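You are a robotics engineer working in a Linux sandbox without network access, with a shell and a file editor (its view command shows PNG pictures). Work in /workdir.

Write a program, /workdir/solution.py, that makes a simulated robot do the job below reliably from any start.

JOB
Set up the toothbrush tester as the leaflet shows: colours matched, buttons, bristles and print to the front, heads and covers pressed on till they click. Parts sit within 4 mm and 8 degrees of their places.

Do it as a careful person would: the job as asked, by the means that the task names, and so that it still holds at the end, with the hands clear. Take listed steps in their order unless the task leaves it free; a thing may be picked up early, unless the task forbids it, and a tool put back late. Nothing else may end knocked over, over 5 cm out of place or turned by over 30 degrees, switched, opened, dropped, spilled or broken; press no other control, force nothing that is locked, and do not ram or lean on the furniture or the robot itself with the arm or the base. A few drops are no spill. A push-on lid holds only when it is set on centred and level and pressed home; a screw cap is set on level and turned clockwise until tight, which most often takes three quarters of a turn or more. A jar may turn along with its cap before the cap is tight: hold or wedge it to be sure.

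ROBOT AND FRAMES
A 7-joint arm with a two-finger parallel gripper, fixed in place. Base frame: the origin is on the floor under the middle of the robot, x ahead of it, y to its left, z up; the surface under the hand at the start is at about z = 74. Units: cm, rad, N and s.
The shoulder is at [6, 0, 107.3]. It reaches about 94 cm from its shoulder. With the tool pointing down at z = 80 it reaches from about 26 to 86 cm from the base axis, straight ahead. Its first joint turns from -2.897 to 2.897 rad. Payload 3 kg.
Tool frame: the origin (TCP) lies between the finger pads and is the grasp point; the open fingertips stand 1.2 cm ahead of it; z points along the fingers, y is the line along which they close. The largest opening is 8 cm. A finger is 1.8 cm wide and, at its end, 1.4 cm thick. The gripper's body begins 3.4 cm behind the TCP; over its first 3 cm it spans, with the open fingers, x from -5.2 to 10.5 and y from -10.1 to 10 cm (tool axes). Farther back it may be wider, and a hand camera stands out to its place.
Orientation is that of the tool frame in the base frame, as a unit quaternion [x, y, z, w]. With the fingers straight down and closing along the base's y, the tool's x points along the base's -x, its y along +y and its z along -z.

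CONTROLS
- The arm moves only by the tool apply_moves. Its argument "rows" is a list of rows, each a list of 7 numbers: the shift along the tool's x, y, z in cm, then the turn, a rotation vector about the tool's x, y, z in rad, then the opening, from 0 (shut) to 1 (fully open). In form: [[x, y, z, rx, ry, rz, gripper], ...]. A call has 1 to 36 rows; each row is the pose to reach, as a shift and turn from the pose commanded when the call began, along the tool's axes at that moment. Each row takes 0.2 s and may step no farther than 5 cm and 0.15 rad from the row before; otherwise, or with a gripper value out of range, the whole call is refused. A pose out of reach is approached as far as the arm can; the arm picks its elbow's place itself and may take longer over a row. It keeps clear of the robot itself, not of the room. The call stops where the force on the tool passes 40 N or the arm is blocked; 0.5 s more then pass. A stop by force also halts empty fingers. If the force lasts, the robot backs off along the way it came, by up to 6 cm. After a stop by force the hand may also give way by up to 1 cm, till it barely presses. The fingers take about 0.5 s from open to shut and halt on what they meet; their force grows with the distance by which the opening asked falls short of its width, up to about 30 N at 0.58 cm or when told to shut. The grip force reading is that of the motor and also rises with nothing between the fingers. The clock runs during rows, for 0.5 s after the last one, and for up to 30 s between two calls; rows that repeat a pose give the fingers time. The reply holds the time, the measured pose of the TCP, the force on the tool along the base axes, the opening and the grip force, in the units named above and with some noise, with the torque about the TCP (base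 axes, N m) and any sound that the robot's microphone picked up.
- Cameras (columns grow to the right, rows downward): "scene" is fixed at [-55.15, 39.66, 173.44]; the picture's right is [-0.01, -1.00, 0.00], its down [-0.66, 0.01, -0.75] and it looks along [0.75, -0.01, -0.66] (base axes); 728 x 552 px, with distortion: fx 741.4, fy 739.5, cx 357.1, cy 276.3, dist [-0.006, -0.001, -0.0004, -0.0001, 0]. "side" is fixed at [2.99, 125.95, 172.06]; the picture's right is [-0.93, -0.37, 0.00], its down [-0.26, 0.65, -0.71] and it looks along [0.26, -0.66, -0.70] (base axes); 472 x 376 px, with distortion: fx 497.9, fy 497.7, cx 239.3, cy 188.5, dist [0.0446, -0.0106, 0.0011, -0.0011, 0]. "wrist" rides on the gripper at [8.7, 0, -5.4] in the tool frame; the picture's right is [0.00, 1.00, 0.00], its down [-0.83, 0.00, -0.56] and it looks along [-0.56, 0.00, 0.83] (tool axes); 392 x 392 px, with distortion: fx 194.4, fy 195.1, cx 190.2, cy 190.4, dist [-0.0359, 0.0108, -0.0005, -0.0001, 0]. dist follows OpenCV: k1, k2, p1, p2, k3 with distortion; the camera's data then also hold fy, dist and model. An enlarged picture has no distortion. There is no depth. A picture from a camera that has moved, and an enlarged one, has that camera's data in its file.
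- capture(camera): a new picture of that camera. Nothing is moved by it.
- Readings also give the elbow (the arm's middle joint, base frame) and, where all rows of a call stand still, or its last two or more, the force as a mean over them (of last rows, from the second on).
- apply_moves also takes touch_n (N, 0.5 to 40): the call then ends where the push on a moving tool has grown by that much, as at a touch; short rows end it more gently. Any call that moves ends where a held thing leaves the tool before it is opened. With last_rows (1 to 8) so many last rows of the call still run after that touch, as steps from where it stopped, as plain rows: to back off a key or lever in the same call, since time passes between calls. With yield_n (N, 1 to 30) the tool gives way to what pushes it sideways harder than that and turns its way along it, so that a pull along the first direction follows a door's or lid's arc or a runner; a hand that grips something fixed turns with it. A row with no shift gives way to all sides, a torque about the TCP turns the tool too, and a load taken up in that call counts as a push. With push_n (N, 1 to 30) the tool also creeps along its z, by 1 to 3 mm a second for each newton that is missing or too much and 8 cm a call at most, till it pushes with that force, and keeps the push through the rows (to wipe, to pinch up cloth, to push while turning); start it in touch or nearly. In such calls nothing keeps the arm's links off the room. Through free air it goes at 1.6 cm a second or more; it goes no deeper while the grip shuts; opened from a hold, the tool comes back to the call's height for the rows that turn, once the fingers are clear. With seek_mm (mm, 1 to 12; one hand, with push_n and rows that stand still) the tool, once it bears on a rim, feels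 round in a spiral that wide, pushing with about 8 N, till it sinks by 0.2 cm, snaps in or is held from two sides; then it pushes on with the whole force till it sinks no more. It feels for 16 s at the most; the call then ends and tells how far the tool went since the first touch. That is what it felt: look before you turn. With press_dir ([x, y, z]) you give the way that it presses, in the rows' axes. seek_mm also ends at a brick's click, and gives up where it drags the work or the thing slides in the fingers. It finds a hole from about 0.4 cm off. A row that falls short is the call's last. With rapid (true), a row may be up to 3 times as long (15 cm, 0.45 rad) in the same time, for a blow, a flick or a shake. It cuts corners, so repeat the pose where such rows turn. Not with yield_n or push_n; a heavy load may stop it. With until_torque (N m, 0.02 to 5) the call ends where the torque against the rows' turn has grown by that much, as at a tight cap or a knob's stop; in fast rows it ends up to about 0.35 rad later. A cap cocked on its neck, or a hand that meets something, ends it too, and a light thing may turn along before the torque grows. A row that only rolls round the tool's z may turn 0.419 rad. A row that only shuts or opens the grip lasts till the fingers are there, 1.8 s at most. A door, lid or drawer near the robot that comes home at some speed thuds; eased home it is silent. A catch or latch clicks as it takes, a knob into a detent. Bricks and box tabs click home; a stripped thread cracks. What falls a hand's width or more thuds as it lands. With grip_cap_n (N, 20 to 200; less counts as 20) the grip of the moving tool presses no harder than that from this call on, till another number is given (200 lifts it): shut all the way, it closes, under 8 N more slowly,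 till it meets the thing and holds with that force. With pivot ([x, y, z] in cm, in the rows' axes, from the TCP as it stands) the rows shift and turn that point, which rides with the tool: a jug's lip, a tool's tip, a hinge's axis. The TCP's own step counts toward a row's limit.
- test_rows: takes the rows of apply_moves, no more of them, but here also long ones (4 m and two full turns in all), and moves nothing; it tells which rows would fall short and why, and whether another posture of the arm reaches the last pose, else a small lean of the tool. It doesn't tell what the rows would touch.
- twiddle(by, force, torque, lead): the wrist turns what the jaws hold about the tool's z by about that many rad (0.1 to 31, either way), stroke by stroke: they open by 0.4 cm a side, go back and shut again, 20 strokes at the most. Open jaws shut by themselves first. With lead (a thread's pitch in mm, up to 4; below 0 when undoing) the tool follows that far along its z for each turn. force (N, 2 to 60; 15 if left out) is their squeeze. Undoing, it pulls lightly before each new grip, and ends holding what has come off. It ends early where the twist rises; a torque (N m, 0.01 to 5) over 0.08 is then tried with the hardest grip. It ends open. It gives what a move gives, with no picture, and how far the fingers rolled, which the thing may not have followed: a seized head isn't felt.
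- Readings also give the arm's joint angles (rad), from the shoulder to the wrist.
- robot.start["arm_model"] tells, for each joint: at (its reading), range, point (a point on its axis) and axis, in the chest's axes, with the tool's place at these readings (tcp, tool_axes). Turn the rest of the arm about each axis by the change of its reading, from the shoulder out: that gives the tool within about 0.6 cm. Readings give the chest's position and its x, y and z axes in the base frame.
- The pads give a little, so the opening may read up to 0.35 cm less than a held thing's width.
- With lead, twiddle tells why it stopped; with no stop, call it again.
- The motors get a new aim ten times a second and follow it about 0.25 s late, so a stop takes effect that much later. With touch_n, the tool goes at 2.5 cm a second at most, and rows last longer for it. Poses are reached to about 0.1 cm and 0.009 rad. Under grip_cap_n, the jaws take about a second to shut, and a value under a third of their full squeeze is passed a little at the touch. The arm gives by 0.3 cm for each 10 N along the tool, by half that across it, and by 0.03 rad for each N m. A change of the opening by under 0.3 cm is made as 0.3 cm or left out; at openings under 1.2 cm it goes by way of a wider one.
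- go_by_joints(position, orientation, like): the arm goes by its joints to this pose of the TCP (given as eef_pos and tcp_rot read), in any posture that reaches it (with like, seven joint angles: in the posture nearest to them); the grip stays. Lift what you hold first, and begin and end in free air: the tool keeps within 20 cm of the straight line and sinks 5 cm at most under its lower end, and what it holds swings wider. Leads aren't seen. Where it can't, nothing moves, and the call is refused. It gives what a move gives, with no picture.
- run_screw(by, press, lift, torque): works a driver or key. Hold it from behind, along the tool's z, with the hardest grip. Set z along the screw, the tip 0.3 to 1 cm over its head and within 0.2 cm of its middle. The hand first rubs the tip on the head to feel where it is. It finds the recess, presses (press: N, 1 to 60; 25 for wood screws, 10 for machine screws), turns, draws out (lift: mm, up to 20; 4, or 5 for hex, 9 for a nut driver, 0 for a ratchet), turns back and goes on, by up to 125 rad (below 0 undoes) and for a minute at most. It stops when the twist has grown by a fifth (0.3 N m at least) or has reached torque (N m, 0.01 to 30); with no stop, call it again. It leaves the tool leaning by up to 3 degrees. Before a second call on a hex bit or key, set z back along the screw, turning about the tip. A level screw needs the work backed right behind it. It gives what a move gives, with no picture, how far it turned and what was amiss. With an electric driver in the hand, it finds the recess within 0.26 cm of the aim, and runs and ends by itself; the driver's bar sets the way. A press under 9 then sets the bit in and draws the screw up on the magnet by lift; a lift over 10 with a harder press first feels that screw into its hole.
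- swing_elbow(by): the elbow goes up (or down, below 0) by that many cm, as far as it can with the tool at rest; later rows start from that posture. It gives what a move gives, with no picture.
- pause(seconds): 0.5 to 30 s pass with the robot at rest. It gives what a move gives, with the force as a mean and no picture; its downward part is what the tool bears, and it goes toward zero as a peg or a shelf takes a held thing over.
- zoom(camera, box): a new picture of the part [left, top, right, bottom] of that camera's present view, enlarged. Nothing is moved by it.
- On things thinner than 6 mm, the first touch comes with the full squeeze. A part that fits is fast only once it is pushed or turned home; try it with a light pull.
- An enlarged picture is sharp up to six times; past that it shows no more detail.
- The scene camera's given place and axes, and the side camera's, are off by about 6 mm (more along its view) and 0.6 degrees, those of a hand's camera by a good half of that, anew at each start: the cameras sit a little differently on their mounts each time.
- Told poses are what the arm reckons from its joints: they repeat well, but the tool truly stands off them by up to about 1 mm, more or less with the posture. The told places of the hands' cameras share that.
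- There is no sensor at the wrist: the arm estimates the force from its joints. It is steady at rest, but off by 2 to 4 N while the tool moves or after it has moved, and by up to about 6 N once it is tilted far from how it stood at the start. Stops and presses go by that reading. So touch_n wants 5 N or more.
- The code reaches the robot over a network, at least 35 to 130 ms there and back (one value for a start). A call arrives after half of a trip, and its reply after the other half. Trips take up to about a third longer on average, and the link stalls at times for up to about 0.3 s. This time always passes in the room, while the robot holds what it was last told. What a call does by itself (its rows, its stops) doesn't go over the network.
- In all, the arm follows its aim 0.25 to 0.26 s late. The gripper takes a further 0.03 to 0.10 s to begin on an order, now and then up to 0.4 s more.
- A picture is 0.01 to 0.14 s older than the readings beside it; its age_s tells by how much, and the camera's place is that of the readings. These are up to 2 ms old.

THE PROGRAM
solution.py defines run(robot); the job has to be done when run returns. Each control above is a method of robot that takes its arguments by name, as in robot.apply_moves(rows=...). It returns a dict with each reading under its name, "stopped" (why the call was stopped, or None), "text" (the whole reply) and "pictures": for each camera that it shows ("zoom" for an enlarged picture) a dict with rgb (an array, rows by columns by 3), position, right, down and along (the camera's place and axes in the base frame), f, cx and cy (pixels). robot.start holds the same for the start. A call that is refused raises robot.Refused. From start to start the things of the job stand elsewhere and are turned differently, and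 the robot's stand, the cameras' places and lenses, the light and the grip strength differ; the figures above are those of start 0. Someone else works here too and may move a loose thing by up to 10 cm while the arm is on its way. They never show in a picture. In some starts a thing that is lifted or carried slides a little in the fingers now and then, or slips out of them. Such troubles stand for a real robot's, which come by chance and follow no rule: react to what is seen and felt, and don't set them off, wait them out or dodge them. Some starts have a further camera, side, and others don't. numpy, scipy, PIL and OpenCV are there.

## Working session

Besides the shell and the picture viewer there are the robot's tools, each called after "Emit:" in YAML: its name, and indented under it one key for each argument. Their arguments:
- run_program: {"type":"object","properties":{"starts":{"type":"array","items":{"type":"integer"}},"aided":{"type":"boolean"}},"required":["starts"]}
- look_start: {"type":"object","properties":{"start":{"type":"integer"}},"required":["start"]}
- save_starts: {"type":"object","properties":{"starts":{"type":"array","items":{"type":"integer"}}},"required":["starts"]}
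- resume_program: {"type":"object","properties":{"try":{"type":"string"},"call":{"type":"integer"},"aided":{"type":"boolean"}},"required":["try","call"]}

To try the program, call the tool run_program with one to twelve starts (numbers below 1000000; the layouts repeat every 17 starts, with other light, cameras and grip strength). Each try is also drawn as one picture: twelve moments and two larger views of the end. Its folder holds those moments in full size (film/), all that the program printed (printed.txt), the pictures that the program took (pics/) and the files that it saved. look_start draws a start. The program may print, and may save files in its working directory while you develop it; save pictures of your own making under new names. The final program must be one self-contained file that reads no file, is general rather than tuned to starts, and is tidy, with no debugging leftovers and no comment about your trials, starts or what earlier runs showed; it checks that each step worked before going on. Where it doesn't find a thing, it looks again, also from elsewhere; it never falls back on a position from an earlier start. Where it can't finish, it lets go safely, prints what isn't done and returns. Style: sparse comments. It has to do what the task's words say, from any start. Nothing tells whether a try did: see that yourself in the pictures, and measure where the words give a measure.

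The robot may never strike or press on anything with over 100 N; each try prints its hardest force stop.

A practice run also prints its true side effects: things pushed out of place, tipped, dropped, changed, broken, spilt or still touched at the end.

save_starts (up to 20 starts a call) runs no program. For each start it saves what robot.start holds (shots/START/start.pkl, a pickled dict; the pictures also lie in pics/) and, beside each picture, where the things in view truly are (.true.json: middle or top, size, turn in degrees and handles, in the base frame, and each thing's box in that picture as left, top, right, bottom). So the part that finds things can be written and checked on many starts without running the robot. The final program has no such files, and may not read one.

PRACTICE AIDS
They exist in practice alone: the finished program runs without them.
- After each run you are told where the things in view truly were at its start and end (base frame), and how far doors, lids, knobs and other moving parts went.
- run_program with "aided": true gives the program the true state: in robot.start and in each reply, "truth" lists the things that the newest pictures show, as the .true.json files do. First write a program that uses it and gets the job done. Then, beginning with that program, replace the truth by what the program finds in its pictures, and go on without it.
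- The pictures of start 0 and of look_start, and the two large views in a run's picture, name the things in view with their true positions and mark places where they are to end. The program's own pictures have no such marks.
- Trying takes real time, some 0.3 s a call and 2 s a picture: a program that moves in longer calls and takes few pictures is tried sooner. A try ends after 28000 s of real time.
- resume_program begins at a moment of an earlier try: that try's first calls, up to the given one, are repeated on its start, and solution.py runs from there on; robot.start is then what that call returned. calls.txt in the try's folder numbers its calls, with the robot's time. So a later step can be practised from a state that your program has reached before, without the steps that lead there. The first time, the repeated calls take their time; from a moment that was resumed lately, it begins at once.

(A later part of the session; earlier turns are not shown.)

```bash
cd /workdir && cat src/8_job.py | tail -n +341
```

```text
        arm.through(stations[1:], 1.2)
        self.check_grip()
        self.put_aside(places=self.planner.beds(card))

    def slide(self, card):
        """Slides a card that lies flat towards the table's edge, with the open fingertips on its face."""
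        arm = self.arm
        serving = self.serving(card)
        options = [grasp for grasp in GRASPS["card"] if any(map(grasp.akin, serving))]
        tools = self.planner.stroke(card, self.planner.way_to_edge(card, options))
        if len(tools) < 2:
            raise Trouble("there is no way to slide the card to the table's edge")
        arm.jaws(8)
        self.reach(shifted(tools[0], HOVER * Z), "the card")
        arm.trim(shifted(tools[0], -0.3 * Z), 0.3, touch_n=7)
        for T in tools[1:]:
            arm.press(arm.line(arm.aim, shifted(T, (arm.aim[2, 3] - T[2, 3]) * Z), 0.7), push_n=8)
        arm.shift(HOVER * Z, 0.5)
        card.T = tools[-1] @ inverse(tools[0]) @ card.T

    def take(self, part, direct=True):
        arm = self.arm
        if part.T is None:
            raise Trouble(f"the {part.name} was not found")
        grasp = self.approach(part, direct)
        tool = grasp.tool(part.T)
        arm.trim(backed(tool, HOVER - 0.5))
        there = arm.trim(tool, 0.5, touch_n=9)
        if there:
            arm.jaws(0, 5)
        if not there or arm.opening < 0.1 or abs(arm.opening - grasp.width) > 0.55:
            part.shunned += (grasp.T,)
            arm.jaws(grasp.width + grasp.play)
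            arm.through([backed(arm.aim, HOVER)], 1.0)
            raise Trouble(f"the fingers did not get round the {part.name}")
        part.refuted, self.attempts = (), 0
        self.lift(part, grasp)

    def lift(self, part, grasp):
        """Takes up the part that the fingers have shut on; they have centred it between them."""
        off = inverse(grasp.tool(part.T)) @ self.arm.at
        self.held, self.grip = part, inverse(grasp.T @ pose(off[:3, 3] * (1, 0, 1), turn(rotvec(off) * Y)))
        if grasp.skew:
            self.draw_in(part, grasp)
        self.arm.shift((2.5 if part.kind in SYMMETRY else HOVER) * Z, 0.8)

    def draw_in(self, card, grasp):
        """Slides the card with its holder into reach and sets it upright, as it binds in the slot if it leans."""
        holder = self.table.holders["card"]
        way = -np.sign(card.T[:3, 1] @ card.T[:3, 3]) * card.T[:3, 1]
        for distance in 21 * abs(grasp.skew) + np.array([1.7, 1.5]):
            self.arm.trim(shifted(card.T @ inverse(self.grip), distance * way), 0.15)
        if holder.T is not None:
            holder.T = shifted(holder.T, distance * way)

    def deliver(self, part):
        """Mounts the held part, or takes it anew where the grip does not serve for that."""
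        sure = self.sight_held() or self.attempts == 1
        choice = self.route(part, [self.held_grasp()], sure and self.attempts < 3)
        self.attempts += 1
        if choice is None:
            raise Trouble(f"there is no way to bring the {part.name} to its place")
        target = choice[1]
        if norm(target[:3, 3] - self.goal(part)[:3, 3]) > 0.01:
            self.set_down(part, target)
            if part.kind == "card":
                self.regrip(part, target)
            else:
                self.let_go()
        elif part.kind == "card":
            self.mount_card(part)
        else:
            self.mount(part, inverse(self.goal(part)) @ target)

    def set_down(self, part, T):
        """Lowers the held part onto the table."""
        arm = self.arm
        self.reach(shifted(T, HOVER * Z) @ inverse(self.grip), f"set the {part.name} down")
        self.sight_held()
        arm.trim(shifted(T, 2 * Z) @ inverse(self.grip), 0.5, touch_n=9)
        arm.trim(shifted(T, -1.0 * Z) @ inverse(self.grip), 0.15, touch_n=7)
        self.check_grip()
        part.fallen = True

    def regrip(self, card, T):
        """Turns the loosened fingers on the standing card to a grasp that serves for mounting."""
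        arm = self.arm
        grasp, _ = self.second_grasp(card, self.held_grasp(), T)
        arm.jaws(0.9, 6)
        arm.trim(T @ grasp.T, 0.5)
        arm.jaws(0, 5)
        card.T, self.attempts = T, 1
        self.lift(card, grasp)

    def put_aside(self, check=None, places=None):
        """Stands the held part on a free spot."""
        part = self.held
        choice = self.planner.link(part, [self.held_grasp()], places or self.planner.stopovers(part), check)
        if choice is None:
            raise Trouble(f"there is no room to set the {part.name} down")
        self.set_down(part, choice[1])
        self.let_go()

    def lower(self):
        """Sets the held part down on whatever is under it."""
        self.arm.shift((TABLE - self.held.points()[:, 2].min()) * Z, 0.4, touch_n=7)
        self.let_go()

    # ------------------------------------------------------------ mounting parts

    def aim(self, part):
        self.sight_held()
        base = part.base
        slack = np.add(PLAY[base.kind], (0, 0, 0.2 * lean_of(self.arm.at) ** 2, 0, 0, 0))
        if not self.sight(base, slack, 0.5):
            if base is not self.plinth:
                self.confirm(base)
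            raise Trouble(f"the {base.name} was not seen where it was")

    def short_of(self, part):
        return (self.arm.at @ self.grip)[2, 3] - self.goal(part)[2, 3]

    def feel(self):
        """Lets the tool feel round for the opening under the part."""
        self.arm.press([self.arm.aim] * 3, push_n=10, seek_mm=4)
        self.check_grip()

    def push(self, limit, home):
        """Pushes down in small steps till the part is home; tells whether the force reached a limit first."""
        for _ in range(16):
            if home():
                break
            if self.arm.force[2] > limit or not self.arm.shift(-0.2 * Z, 0.07):
                return True
        return False

    def clicked(self):
        return any("snap" in sound or "click" in sound for sound in self.arm.sounds)

    def mount(self, part, twist):
        arm, entry, clicks = self.arm, ENTRY[part.kind], part.kind in CLICKING

        def tool(rise):
            return shifted(self.goal(part) @ twist, rise * Z) @ inverse(self.grip)

        def entered():
            return self.short_of(part) < (1.1 if clicks else 0.3)

        # A light part would bounce far from a height, so it stays low for as long as it can.
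        if self.short_of(part) < -6:
            for station in self.planner.low_road(tool(entry + 2.2), arm.opening, (part, self.grip)):
                self.go(station)
            self.sight_held()
            self.reach(tool(entry + 2.2), f"bring the {part.name}")
        else:
            self.reach(tool(HOVER), f"bring the {part.name}")
            self.aim(part)
        for attempt in range(4):
            arm.trim(tool(entry + 1.2))
            self.aim(part)
            arm.trim(tool(entry + 0.35), 0.4)
            arm.sounds.clear()
            if arm.trim(tool(-0.4), 0.12, touch_n=11) or not entered():
                self.sight_held()
            if not entered() and (attempt or not clicks):
                self.feel()
            if entered():
                break
            arm.shift((entry + 1.2 - self.short_of(part)) * Z, 0.3)
        else:
            self.attempts += 1
            raise Trouble(f"the {part.name} did not go on")
        if clicks:
            self.push(FIRM, lambda: self.clicked() or self.short_of(part) < -0.4)
        else:
            self.push(14, lambda: self.short_of(part) < 0.2)
        self.let_go()
        part.clicked = clicks and self.clicked()
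        self.confirm(part)

    def press_top(self, part):
        """Presses a head or cover home with the shut fingertips."""
        arm = self.arm
        top = apply(part.T, part.shape.vertices[:, 2].max() * Z)
        arm.jaws(0)
        self.reach(pose(top + 4.2 * Z, down(yaw_of(self.plinth.T) + FRONT)), f"press on the {part.name}")
        arm.sounds.clear()
        arm.shift(-4.5 * Z, 0.15, touch_n=8)
        firm = self.push(FIRM, self.clicked)
        arm.shift(HOVER * Z, 0.8)
        arm.jaws(4)
        part.clicked = self.clicked()
        self.confirm(part, firm)

    def straighten(self, head):
        """Turns a head on its handle, a little too far and back, which leaves the handle midway in its play.
        A head that went on askew clicks only now."""
        arm, hold, spin = self.arm, GRASPS["head"][0], self.askew(head)
        arm.width = hold.width + hold.play
        self.reach(shifted(head.T @ hold.T, HOVER * Z), f"the {head.name}")
        arm.sounds.clear()
        if arm.trim(head.T @ hold.T, 0.5, touch_n=9):
            arm.jaws(0, 5)
            for back in (spin + np.copysign(0.08, spin), spin):
                arm.trim(head.T @ standing(0, 0, 0, -back) @ hold.T)
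        self.let_go()
        head.clicked = head.clicked or self.clicked()
        self.confirm(head)

    def mount_card(self, card):
        """Dips the corner under the hand into the slot, draws it to the slot's end and swings the rest in."""
        arm, depth, lean, inset = self.arm, ENTRY["card"], 0.13, 1.2
        side = np.sign(inverse(self.grip)[0, 3])

        def tool(lean, inset, dip):
            mouth = pose(((10 - inset) * side, 0, depth), turn(lean * side * Y))
            return self.goal(card) @ mouth @ pose((-10 * side, 0, -dip)) @ inverse(self.grip)

        def dipped():
            return apply(self.goal(card), depth * Z)[2] - apply(arm.at @ self.grip, 10 * side * X)[2]

        for station in self.planner.side_road(tool(lean, inset, -HOVER), side, arm.opening, (card, self.grip)):
            self.go(station)
        self.reach(tool(lean, inset, -HOVER), "bring the card")
        self.aim(card)
        for _ in range(3):
            arm.trim(tool(lean, inset, -1.5), 0.4, touch_n=9)
            self.aim(card)
            arm.trim(tool(lean, inset, 0.9), 0.1, touch_n=6)
            if dipped() < 0.6:
                self.feel()
            if dipped() > 0.6:
                break
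        else:
            arm.shift(HOVER * Z, 0.4)
            self.attempts += 2
            raise Trouble("the card did not find the slot")
        across = self.goal(card)[:3, 1]
        beside = (arm.at[:3, 3] - tool(lean, inset, 0.9)[:3, 3]) @ across * across
        for T in [tool(lean, inset, 0.9)] + [tool(share * lean, -0.25, 0.9) for share in (1, 0.6, 0.3, 0)]:
            arm.trim(shifted(T, beside), 0.15)
        arm.trim(shifted(tool(0, -0.1, depth + 0.3), beside), 0.12, touch_n=7)
        self.check_grip()
        self.let_go()
        self.confirm(card)

    def seated(self, part):
        goal = self.goal(part)
        middle = part.shape.vertices[:, 2].max() / 2 * Z
        return norm(apply(part.T, middle) - apply(goal, middle)) < 0.38 and norm(rotvec(inverse(goal) @ part.T)) < 0.13

    def askew(self, part):
        """How far a head's bristles are turned from the front; a few degrees count as nothing."""
        spin = wrap(yaw_of(part.T) - yaw_of(self.goal(part)))
        return spin if part.kind == "head" and abs(spin) > 0.1 else 0

    def confirm(self, part, pressed=False):
        """Checks in pictures that the part sits in its place."""
        part.T, part.done, part.fallen = self.goal(part), False, True
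        spins = np.arange(24) * np.pi / 12 if part.kind == "head" else (0,)
        starts = [part.T @ standing(0, 0, 0, spin) for spin in spins]
        seen = part.kind != "card" and self.sight(part, (0.3, 0.3, 0.1, 0.01, 0.01, 0.05), 0.4, starts)
        if not (seen and self.seated(part)):
            part.T = self.goal(part)
            starts = [T @ pose(rise * Z, turn(lean * X))
                      for T in starts for rise in (0, 0.7) for lean in (0, -0.04, 0.04)]
            views = self.views_of(part, 1, 3)
            found = best_fit(views, part, starts, (0.5, 0.5, 0.3, 0.05, 0.05, 0.1), 0.7, self.table.known())
            if found.share < 0.5:
                part.clicked = False
                raise Trouble(f"the {part.name} is not in its place")
            part.T = found.T
            if part.kind == "card" and part.lost is not None:
                self.table.tell_front(views, part)
        part.clicked = part.clicked or pressed and self.seated(part)
        part.done = part.clicked and not self.askew(part) if part.kind in CLICKING else self.seated(part)
        part.fallen = not part.done

    def perched(self, part):
        """Whether a head or cover is on its base, so that it only wants pressing or turning."""
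        return (part.kind in CLICKING and part.T is not None and not self.held
                and norm(part.T[:3, 3] - self.goal(part)[:3, 3]) < 1.2 and part.T[2, 2] > 0.97)

    # ------------------------------------------------------------ the whole

    def attempt(self, step, *arguments):
        """Runs a step; tells whether it got through."""
        try:
            step(*arguments)
        except (Trouble, self.arm.robot.Refused, ValueError, cv2.error) as trouble:
            print(trouble)
            return False
        return True

    def due(self):
        """The next part in the leaflet's order that can still be mounted."""
        return next((part for part in self.table.parts
                     if not part.done and part.tries < TRIES and (part.base is self.plinth or part.base.done)), None)

    def advance(self, part):
        part.tries += 1
        if self.held and self.held is not part:
            self.put_aside()
        if self.perched(part):
            return self.straighten(part) if self.askew(part) else self.press_top(part)
        if not self.held:
            self.take(part)
        self.deliver(part)

    def work(self):
        if any(self.attempt(self.prepare) for _ in range(3)):
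            while part := self.due():
                if not (self.attempt(self.advance, part) and self.due()):
                    self.attempt(self.survey)
        for last_resort in (self.put_aside, self.put_aside, self.put_aside, self.lower):
            if self.held and not self.attempt(last_resort):
                self.attempt(self.survey)
        left = [part.name for part in self.table.parts if not part.done]
        if left:
            self.attempt(self.withdraw)
        print("not done: " + ", ".join(left) if left else "the tester is set up")


def run(robot):
    Job(robot).work()
```

```bash
cd /workdir && cat src/5_arm.py src/6_eye.py; ls runs | tail -12; ls runs/052_start1035; head -20 runs/052_start1035/calls.txt; cat dev.py
```

```text
# ---------------------------------------------------------------- the arm

# Places from the wrist's centre, along the sixth axis and towards the elbow, and the arm's radius there.
LIMBS = np.array([(0, 0, 5), (4, 0, 5.3), (8, 0, 5.3), (9, 7, 3.5), (8.5, 13, 3.5), (5, 18, 5), (0, 22, 6), (0, 30, 7)])


class Arm:
    """Moves the tool, keeps track of where it is and was told to be, and models the arm's reach."""

    def __init__(self, robot):
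        self.robot = robot
        self.sounds = []
        self.read(robot.start)
        self.aim = self.at.copy()
        self.width = min(self.opening, 8.0)
        model = robot.start["arm_model"]
        chest = pose(robot.start["chest position"], np.array(robot.start["chest axes"]).T)
        self.zero, self.limits = np.array(model["at"]), np.array(model["range"])
        self.pivots = apply(chest, model["point"])
        self.axes = np.array([unit(chest[:3, :3] @ axis) for axis in model["axis"]])
        self.tool = chest @ pose(model["tcp"], Rotation.from_matrix(np.array(model["tool_axes"]).T).as_matrix())

    def read(self, reply):
        self.at = pose(reply["eef_pos"], Rotation.from_quat(reply["tcp_rot"]).as_matrix())
        self.joints = np.array(reply["joint angles"])
        self.opening, self.force = reply["opening"], np.array(reply["force"])
        if reply.get("heard"):
            self.sounds.append(str(reply["heard"]))
        return reply.get("stopped")

    def chain(self, q):
        T, pivots, axes = np.eye(4), np.empty((7, 3)), np.empty((7, 3))
        for i in range(7):
            pivots[i], axes[i] = apply(T, self.pivots[i]), T[:3, :3] @ self.axes[i]
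            R = turn(self.axes[i] * (q[i] - self.zero[i]))
            T = T @ pose(self.pivots[i] - R @ self.pivots[i], R)
        return T @ self.tool, pivots, axes

    def limbs(self, q):
        """Balls that fill the wrist and the forearm, as their centres and radii."""
        _, pivots, axes = self.chain(q)
        back = axes[4] * np.sign(axes[4] @ (pivots[3] - pivots[5]))
        return pivots[5] + LIMBS[:, :2] @ np.array([axes[5], back]), LIMBS[:, 2]

    def bearing(self, T):
        d = T[..., :3, 3] - self.pivots[0]
        return np.arctan2(d[..., 1], d[..., 0])

    def roll(self, T, near=None):
        """What the last joint would read at this pose, were the fingers to point straight down."""
        near = self.limits[6].mean() if near is None else near
        return near + wrap(self.bearing(T) + np.pi - twist_of(T) - near)

    def solve(self, T):
        """Joint angles, elbow up, that reach the pose with some room to spare; None if there are none."""
        q = np.array([self.bearing(T), 0.3, 0, 1.9, 0, 0.9, self.roll(T)])
        low, high = self.limits[:, 0] + 0.08, self.limits[:, 1] - 0.08
        low[3], high[3] = 0.56, self.limits[3, 1] - 0.02
        middle = self.limits[6].mean()
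        for _ in range(40):
            tool, pivots, axes = self.chain(q)
            error = np.r_[(T[:3, 3] - tool[:3, 3]) / 40, cv2.Rodrigues(T[:3, :3] @ tool[:3, :3].T)[0][:, 0]]
            if norm(error) < 2e-3:
                return q if low[6] < q[6] < high[6] else None
            J = np.vstack([np.cross(axes, tool[:3, 3] - pivots).T / 40, axes.T]) * (1, 1, 0, 1, 1, 1, 1)
            step = J.T @ np.linalg.solve(J @ J.T + 1e-3 * np.eye(6), error)
            q = q + step / max(1, norm(step) / 0.5)
            q = np.r_[np.clip(q, low, high)[:6], middle + wrap(q[6] - middle)]
        return None

    def line(self, A, B, step=4.0, ease=False):
        """Poses from A to B; the tool turns the way round that the last joint allows."""
        swing_a, yaw_a, swing_b, yaw_b = swing_of(A), twist_of(A), swing_of(B), twist_of(B)
        spin, sweep = wrap(yaw_b - yaw_a), self.bearing(B) - self.bearing(A)
        if abs(spin - sweep) > 0.4:
            ends = (A, self.solve(A)), (B, self.solve(B))
            first, last = (self.roll(T, None if q is None else q[6]) for T, q in ends)
            spin = sweep - last + first
        rows = max(norm(B[:3, 3] - A[:3, 3]) / step, (abs(spin) + norm(swing_b - swing_a)) / 0.13)
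        n = max(1, int(np.ceil(rows * (1.3 if ease else 1))))
        ts = np.arange(1, n + 1) / n
        if ease:
            ts = ts - 0.28 * np.sin(2 * np.pi * ts) / (2 * np.pi)
        return [pose(A[:3, 3] + t * (B[:3, 3] - A[:3, 3]),
                     turn(swing_a + t * (swing_b - swing_a)) @ down(yaw_a + t * spin)) for t in ts]

    def follow(self, poses, **options):
        """Runs the tool through the poses; tells whether it got through without a stop."""
        for i in range(0, len(poses), 36):
            steps = [inverse(self.aim) @ T for T in poses[i:i + 36]]
            turns = [rotvec(step) for step in steps]
            for k in range(1, len(turns)):
                if norm(turns[k] - turns[k - 1]) > 3:
                    turns[k] = turns[k] - 2 * np.pi * unit(turns[k])
            rows = [[*map(float, step[:3, 3]), *map(float, w), self.width / 8] for step, w in zip(steps, turns)]
            stopped = self.read(self.robot.apply_moves(rows=rows, **options))
            self.aim = pose(poses[i:i + 36][-1][:3, 3], turn(rotvec(poses[i:i + 36][-1])))
            if stopped:
                same_axes = norm(rotvec(inverse(self.at) @ self.aim)) < 0.015 and "measured" not in stopped
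                self.aim = pose(self.at[:3, 3], (self.aim if same_axes else self.at)[:3, :3])
                return False
        return True

    def through(self, stations, step=3.6):
        """Free moves along straight lines, to rest at the last station."""
        poses = [self.aim]
        for T in stations:
            poses += self.line(poses[-1], T, step, ease=True)
        arrived = self.follow(poses[1:] + poses[-1:])
        off = inverse(self.at) @ self.aim
        if norm(off[:3, 3]) > 0.35 or norm(rotvec(off)) > 0.02:
            self.aim = self.at.copy()
        off = inverse(self.at) @ stations[-1]
        return arrived and norm(off[:3, 3]) < 0.8 and norm(rotvec(off)) < 0.04

    def by_joints(self, T, like):
        stopped = self.read(self.robot.go_by_joints(position=T[:3, 3].tolist(), like=like.tolist(),
                                                    orientation=Rotation.from_matrix(T[:3, :3]).as_quat().tolist()))
        self.aim = self.at.copy() if stopped else T
        return not stopped

    def raise_elbow(self):
        """Brings the elbow, which drifts as the tool travels, back up to where the model has it."""
        start, goal = self.joints, self.solve(self.aim)
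        if goal is None or abs(goal - start)[6] > 2:
            return True
        count = int(abs(goal - start).max() / 0.4 + 0.7)
        try:
            return all(self.by_joints(self.aim, start + (goal - start) * (k + 1) / count) for k in range(count))
        except self.robot.Refused:
            return True

    def shift(self, d, step=1.0, **options):
        return self.follow(self.line(self.aim, shifted(self.aim, d), step) + [shifted(self.aim, d)], **options)

    def trim(self, T, step=0.8, **options):
        """A short move that takes the measured pose, rather than the commanded one, to T."""
        target = pose(self.aim[:3, 3] + T[:3, 3] - self.at[:3, 3], T[:3, :3] @ self.at[:3, :3].T @ self.aim[:3, :3])
        return self.follow(self.line(self.aim, target, step) + [target], **options)

    def press(self, poses, **options):
        """Runs the tool through the poses while it finds its own height by pressing down."""
        self.follow(poses, press_dir=[float(v) for v in -self.aim[2, :3]], **options)
        self.aim = pose(self.at[:3, 3], self.aim[:3, :3])

    def jaws(self, width, rows=3, **options):
        self.width = float(np.clip(width, 0, 8))
        self.follow([self.aim] * rows, **options)


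class Eye:
    """The wrist camera."""

    def __init__(self, arm):
        self.arm = arm
        self.mount = CAMERA.copy()
        self.lens = arm.robot.capture(camera="wrist")["pictures"]["wrist"]

    def zoom(self, frame, held=False):
        picture = self.arm.robot.zoom(camera="wrist", box=[int(v) for v in frame])["pictures"]["zoom"]
        axes = np.stack([picture["right"], picture["down"], picture["along"]], 1)
        tool = pose(self.arm.at[:3, 3], Rotation.from_matrix(axes @ CAMERA[:3, :3].T).as_matrix())
        hand = [box((-3, 2.0), (-10, 10), (-5, -3.4))] + ([] if held else finger_pieces(self.arm.opening))
        view = View(picture, tool @ self.mount, [apply(tool, piece) for piece in hand])
        view.tool = tool
        return view

    def wide(self, load=()):
        view = self.zoom((0, 0, *self.lens["rgb"].shape[1::-1]))
        view.blind |= view.draw(load, grow=6)
        return view

    def shoot(self, points, margin=0.5, held=False):
        """An enlarged picture that just takes in these points."""
        q = apply(inverse(self.arm.at @ self.mount), points)
        depth = np.maximum(q[:, 2:], 1)
        pixels = self.lens["f"] * q[:, :2] / depth + (self.lens["cx"], self.lens["cy"])
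        size = np.array(self.lens["rgb"].shape[1::-1])
        low, high = np.clip(pixels.min(0), 0, size), np.clip(pixels.max(0), 0, size)
        half = (high - low).max() / 2 + 3 + margin * self.lens["f"] / depth.mean()
        half = np.clip(half, size.max() / 12, size.min() / 2)
        middle = np.clip((low + high) / 2, half, size - half)
        return self.zoom((*(middle - half), *(middle + half)), held)

    def station(self, target, yaw, elevation, distance):
        """The tool pose from which the camera sees the target a little above the fingers."""
        R = down(yaw, elevation - 1.13)
        sight = np.array([np.cos(yaw) * np.cos(elevation), np.sin(yaw) * np.cos(elevation), np.sin(elevation)])
        return pose(target + distance * sight - R @ CAMERA[:3, 3], R)

    def calibrate(self, views, plinth):
        """Finds how the camera really sits on the hand, and the plinth's pose, from views of the plinth's top."""
        start = plinth.T

        def place(x):
            for view in views:
                view.camera = view.tool @ CAMERA @ pose(x[:3], turn(x[3:6]))
            return start @ standing(*x[6:10])

        def misses(x):
            T = place(x)
            edges = [(((found - view.project(apply(T, points))) * normals).sum(1) - x[10]) * clear
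                     for view, (points, normals, found, clear) in zip(views, pairs)]
            return np.concatenate(edges + [x[:3] / 0.5, x[3:6] / 0.01, x[10:] / 0.3])

        x = np.zeros(11)
        for reach in (20, 14, 9, 5, 3, 2):
            pairs = [matches(view, plinth, place(x), reach) for view in views]
            result = optimize.least_squares(misses, x, loss="cauchy", f_scale=reach / 4,
                                            x_scale=[1] * 3 + [0.03] * 3 + [1] * 3 + [0.05, 10])
            x = result.x
        plinth.T = place(x)
        self.mount = CAMERA @ pose(x[:3], turn(x[3:6]))
        return np.median(abs(result.fun[result.fun != 0]))
051_start423
051_start424
052_start1027
052_start1028
052_start1029
052_start1030
052_start1031
052_start1032
052_start1033
052_start1034
052_start1035
052_start1036
calls.txt
film
film.png
pics
printed.txt
solution.py
1 0.1 s capture
2 2.0 s apply_moves
3 6.0 s apply_moves
4 7.0 s go_by_joints
5 8.0 s apply_moves
6 8.0 s zoom
7 10.7 s apply_moves
8 11.7 s go_by_joints
9 12.7 s apply_moves
10 12.8 s zoom
11 15.3 s apply_moves
12 16.3 s apply_moves
13 16.4 s zoom
14 19.4 s apply_moves
15 19.4 s zoom
16 21.6 s apply_moves
17 22.8 s go_by_joints
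18 24.6 s apply_moves
19 24.6 s zoom
20 27.2 s apply_moves

# ---- development harness
import sys, pickle, traceback, time as _time
_run=run
def _tt(tr):
    KIND={'brush cradle':('cradle','white'),'back card':('card','sky'),'tester plinth':('plinth','blue'),'leaflet':('leaflet','white')}
    out=[]
    for t in tr:
        n=t['name']; w=n.split(); kind,ink=KIND.get(n) or ((n,'grey') if 'holder' in n else (w[-1],w[0])); out.append((kind,ink,t))
    return out
def run(robot):
    global fit
    sys.stdout=open('out.txt','w',buffering=1); np.set_printoptions(precision=2,suppress=True,linewidth=200)
    S=dict(grip0=np.eye(4),truth=[],n=0,t=0,views=[],fits=[],last={},q=[])
    def uv(p):
        T=S['job'].plinth.T; return None if T is None else apply(inverse(T),p).round(1)
    S['uv']=uv
    class R:
        start=robot.start; Refused=robot.Refused
        def __getattr__(self,name):
            f=getattr(robot,name)
            def g(**k):
                if name=='apply_moves' and 'job' in S and globals().get('meddle'): meddle(S,k)
                r=f(**k); S['n']+=1; S['t']=r.get('time_s',S['t']); S['text']=r.get('text','') if name=='apply_moves' else S.get('text','')
                if 'joint angles' in r and name!='zoom': S['q'].append((S['n'],r['joint angles'],r['eef_pos'],r['tcp_rot']))
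                if r.get('truth'):
                    S['truth']=_tt(r['truth'])
                    for kind,ink,t in S['truth']:
                        if kind=='cradle': continue
                        o=S['last'].get(t['name']); S['last'][t['name']]=t
                        if o and 'job' in S and not (S['job'].held and (S['job'].held.kind,S['job'].held.ink)==(kind,ink)) and norm(np.array(o['centre'])-t['centre'])>0.8: print(f"   !! {t['name']} {o['centre']} {o['yaw']} -> {t['centre']} {t['yaw']} tilt {t['tilt']} uv {uv(t['centre'])}")
                if name=='apply_moves' and (r['stopped'] or r.get('heard')): print(f"   [{S['n']}] {({a:b for a,b in k.items() if a not in ('rows','press_dir')})} uv {uv(r['eef_pos'])} F {r['force']} op {r['opening']} {str(r['stopped'])[8:].split(';')[0].replace('the force on the tool changed by as much as was asked','TOUCH')} {r.get('heard','')}")
                return r
            return g
    z0=Eye.zoom
    def zoom(self,*a,**k):
        v=z0(self,*a,**k); v.id=len(S['views']); v.truth=S['truth']; v.call=S['n']
        S['views'].append(dict(rgb=v.rgb.astype(np.uint8),f=v.f,cx=v.centre[0],cy=v.centre[1],tool=v.tool,at=self.arm.at.copy(),camera=v.camera,opening=self.arm.opening,truth=S['truth'],call=S['n'])); return v
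    Eye.zoom=zoom
    f0=fit
    def fit(views,thing,T,slack,reach,others=(),frame=None):
        r=f0(views,thing,T,slack,reach,others,frame)
        S['fits'].append(dict(views=[v.id for v in views],kind=thing.kind,ink=thing.ink,T0=T,T=r.T,share=r.share,slack=slack,reach=reach,frame=frame,others=[(o.kind,o.ink,o.T) for o in others if o is not thing and o.kind!='fingers']))
        return r
    def err(thing,T=None):
        T=thing.T if T is None else T
        if T is None: return 'None'
        c=[t for k,i,t in S['truth'] if (k,i)==(thing.kind,thing.ink)]
        m=apply(T,(thing.shape.vertices.min(0)+thing.shape.vertices.max(0))/2)
        if not c: return f'{m}'
        t=min(c,key=lambda t:norm(t['centre']-m)); per={'cradle':np.pi,'cover':np.pi/2}.get(thing.kind,2*np.pi)
        return f"err {m-t['centre']} yaw {np.degrees(wrap(yaw_of(T)-np.radians(t['yaw']),per)):.1f} tilt {np.degrees(angle(T[:3,2],Z)):.1f}/{t['tilt']}"
    def bad(thing):
        c=[t for k,i,t in S['truth'] if (k,i)==(thing.kind,thing.ink)]
        return c and min(norm((t['centre']-thing.middle())[:2]) for t in c)>0.6
    def trace(cls,name,after=None,before=None):
        f=getattr(cls,name)
        def g(self,*a,**k):
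            if before: print(before(self,*a))
            n=len(S['fits']); r=f(self,*a,**k)
            if after: print(after(self,r,*a),'share %.2f v%s'%(max([x['share'] for x in S['fits'][n:]]),S['fits'][-1]['views'][-1]) if len(S['fits'])>n else '')
            return r
        setattr(cls,name,g)
    trace(Table,'take_stock',lambda s,r,*a:'  stock '+'; '.join(f'{t.name} {err(t)}' for t in [*s.holders.values(),*s.parts] if not t.done and (t.T is None or bad(t))))
    trace(Job,'sight',lambda s,r,t,*a:f'  sight {t.name} {r} {err(t)}')
    trace(Job,'sight_held',lambda s,r:f"  held {r} op {s.arm.opening} slip {(s.grip@S['grip0'])[:3,3]} {np.degrees(rotvec(s.grip@S['grip0']))} {err(s.held)}")
    def took(s,r,p,*a):
        S['grip0']=g=inverse(s.grip); return f'  grasp {g[:3,3]} yaw {np.degrees(twist_of(g)):.0f} lean {angle(g[:3,2],-Z):.2f} opening {s.arm.opening}'
    trace(Job,'take',took,lambda s,p,*a:f"TAKE {p.name} call {S['n']} t {S['t']}")
    for nm in ('mount','mount_card','set_down','regrip','press_top','drag','free','straighten','slide','scoop'): trace(Job,nm,None,lambda s,p,*a,nm=nm:f"{nm.upper()} {p.name} call {S['n']} t {S['t']}")
    trace(Job,'push',lambda s,r,*a:f'  push {r} F {s.arm.force} short {s.short_of(s.held) if s.held else 0:.2f}')
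    trace(Job,'examine',lambda s,r,p:f'  examined {err(p)} up {p.T[2,:3]} uv {uv(p.middle())}')
    trace(Job,'confirm',lambda s,r,p,*a:f'  {"CONFIRMED" if p.done else "UNSEATED"} {p.name} {err(p)}')
    trace(Eye,'calibrate',lambda s,r,*a:f'  calibrate {r:.2f} {s.mount[:3,3]-CAMERA[:3,3]} {np.degrees(rotvec(inverse(CAMERA)@s.mount))} {err(a[1])}')
    trace(Job,'survey',None,lambda s:f"SURVEY call {S['n']}")
    th0=Arm.through
    def through(self,st,*a,**k):
        r=th0(self,st,*a,**k)
        if not r:
            o=inverse(self.at)@st[-1]; 'left the tool' in S['text'] or print('  !! fell short',S['n'],o[:3,3],rotvec(o),'q',self.joints,'model',self.solve(st[-1]),S['text'][-120:].replace('\n',' '))
        return r
    Arm.through=through
    tk0=Job.lift
    def lift(self,p,g):
        a=self.arm; m=a.solve(a.at); Sf=self.planner.surfaces(p); c,rad=a.limbs(a.joints); gap=(cdist(c,Sf).min(1)-rad).min()
        dev=-1 if m is None else norm(c-a.limbs(m)[0])[:4].max()
        if gap<3.5 or not 0<=dev<1.2: print(f'  limbs gap {gap:.1f} dev {dev:.1f} q {a.joints}')
        tk0(self,p,g); S['grip0']=inverse(self.grip)
    Job.lift=lift
    at0=Job.attempt
    def attempt(self,step,*a):
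        def w(*a):
            try: step(*a)
            except (ValueError,cv2.error,robot.Refused): traceback.print_exc(file=sys.stdout); raise
        return at0(self,w,*a)
    Job.attempt=attempt
    i0=Job.__init__
    def init(self,r): S['job']=self; i0(self,r)
    Job.__init__=init
    try: (globals().get('experiment') or _run)(R())
    except Exception: traceback.print_exc(file=sys.stdout)
    if 'job' not in S: sys.stdout.close(); sys.stdout=sys.__stdout__; print(open('out.txt').read()); return
    j=S['job']; print('END calls',S['n'],'t',S['t'],'done',sum(p.done for p in j.table.parts))
    pickle.dump(S['q'],open('q.pkl','wb'))
    pickle.dump((S['views'],S['fits'],j.eye.mount),open('log.pkl','wb'))
    sys.stdout.close(); sys.stdout=sys.__stdout__
```

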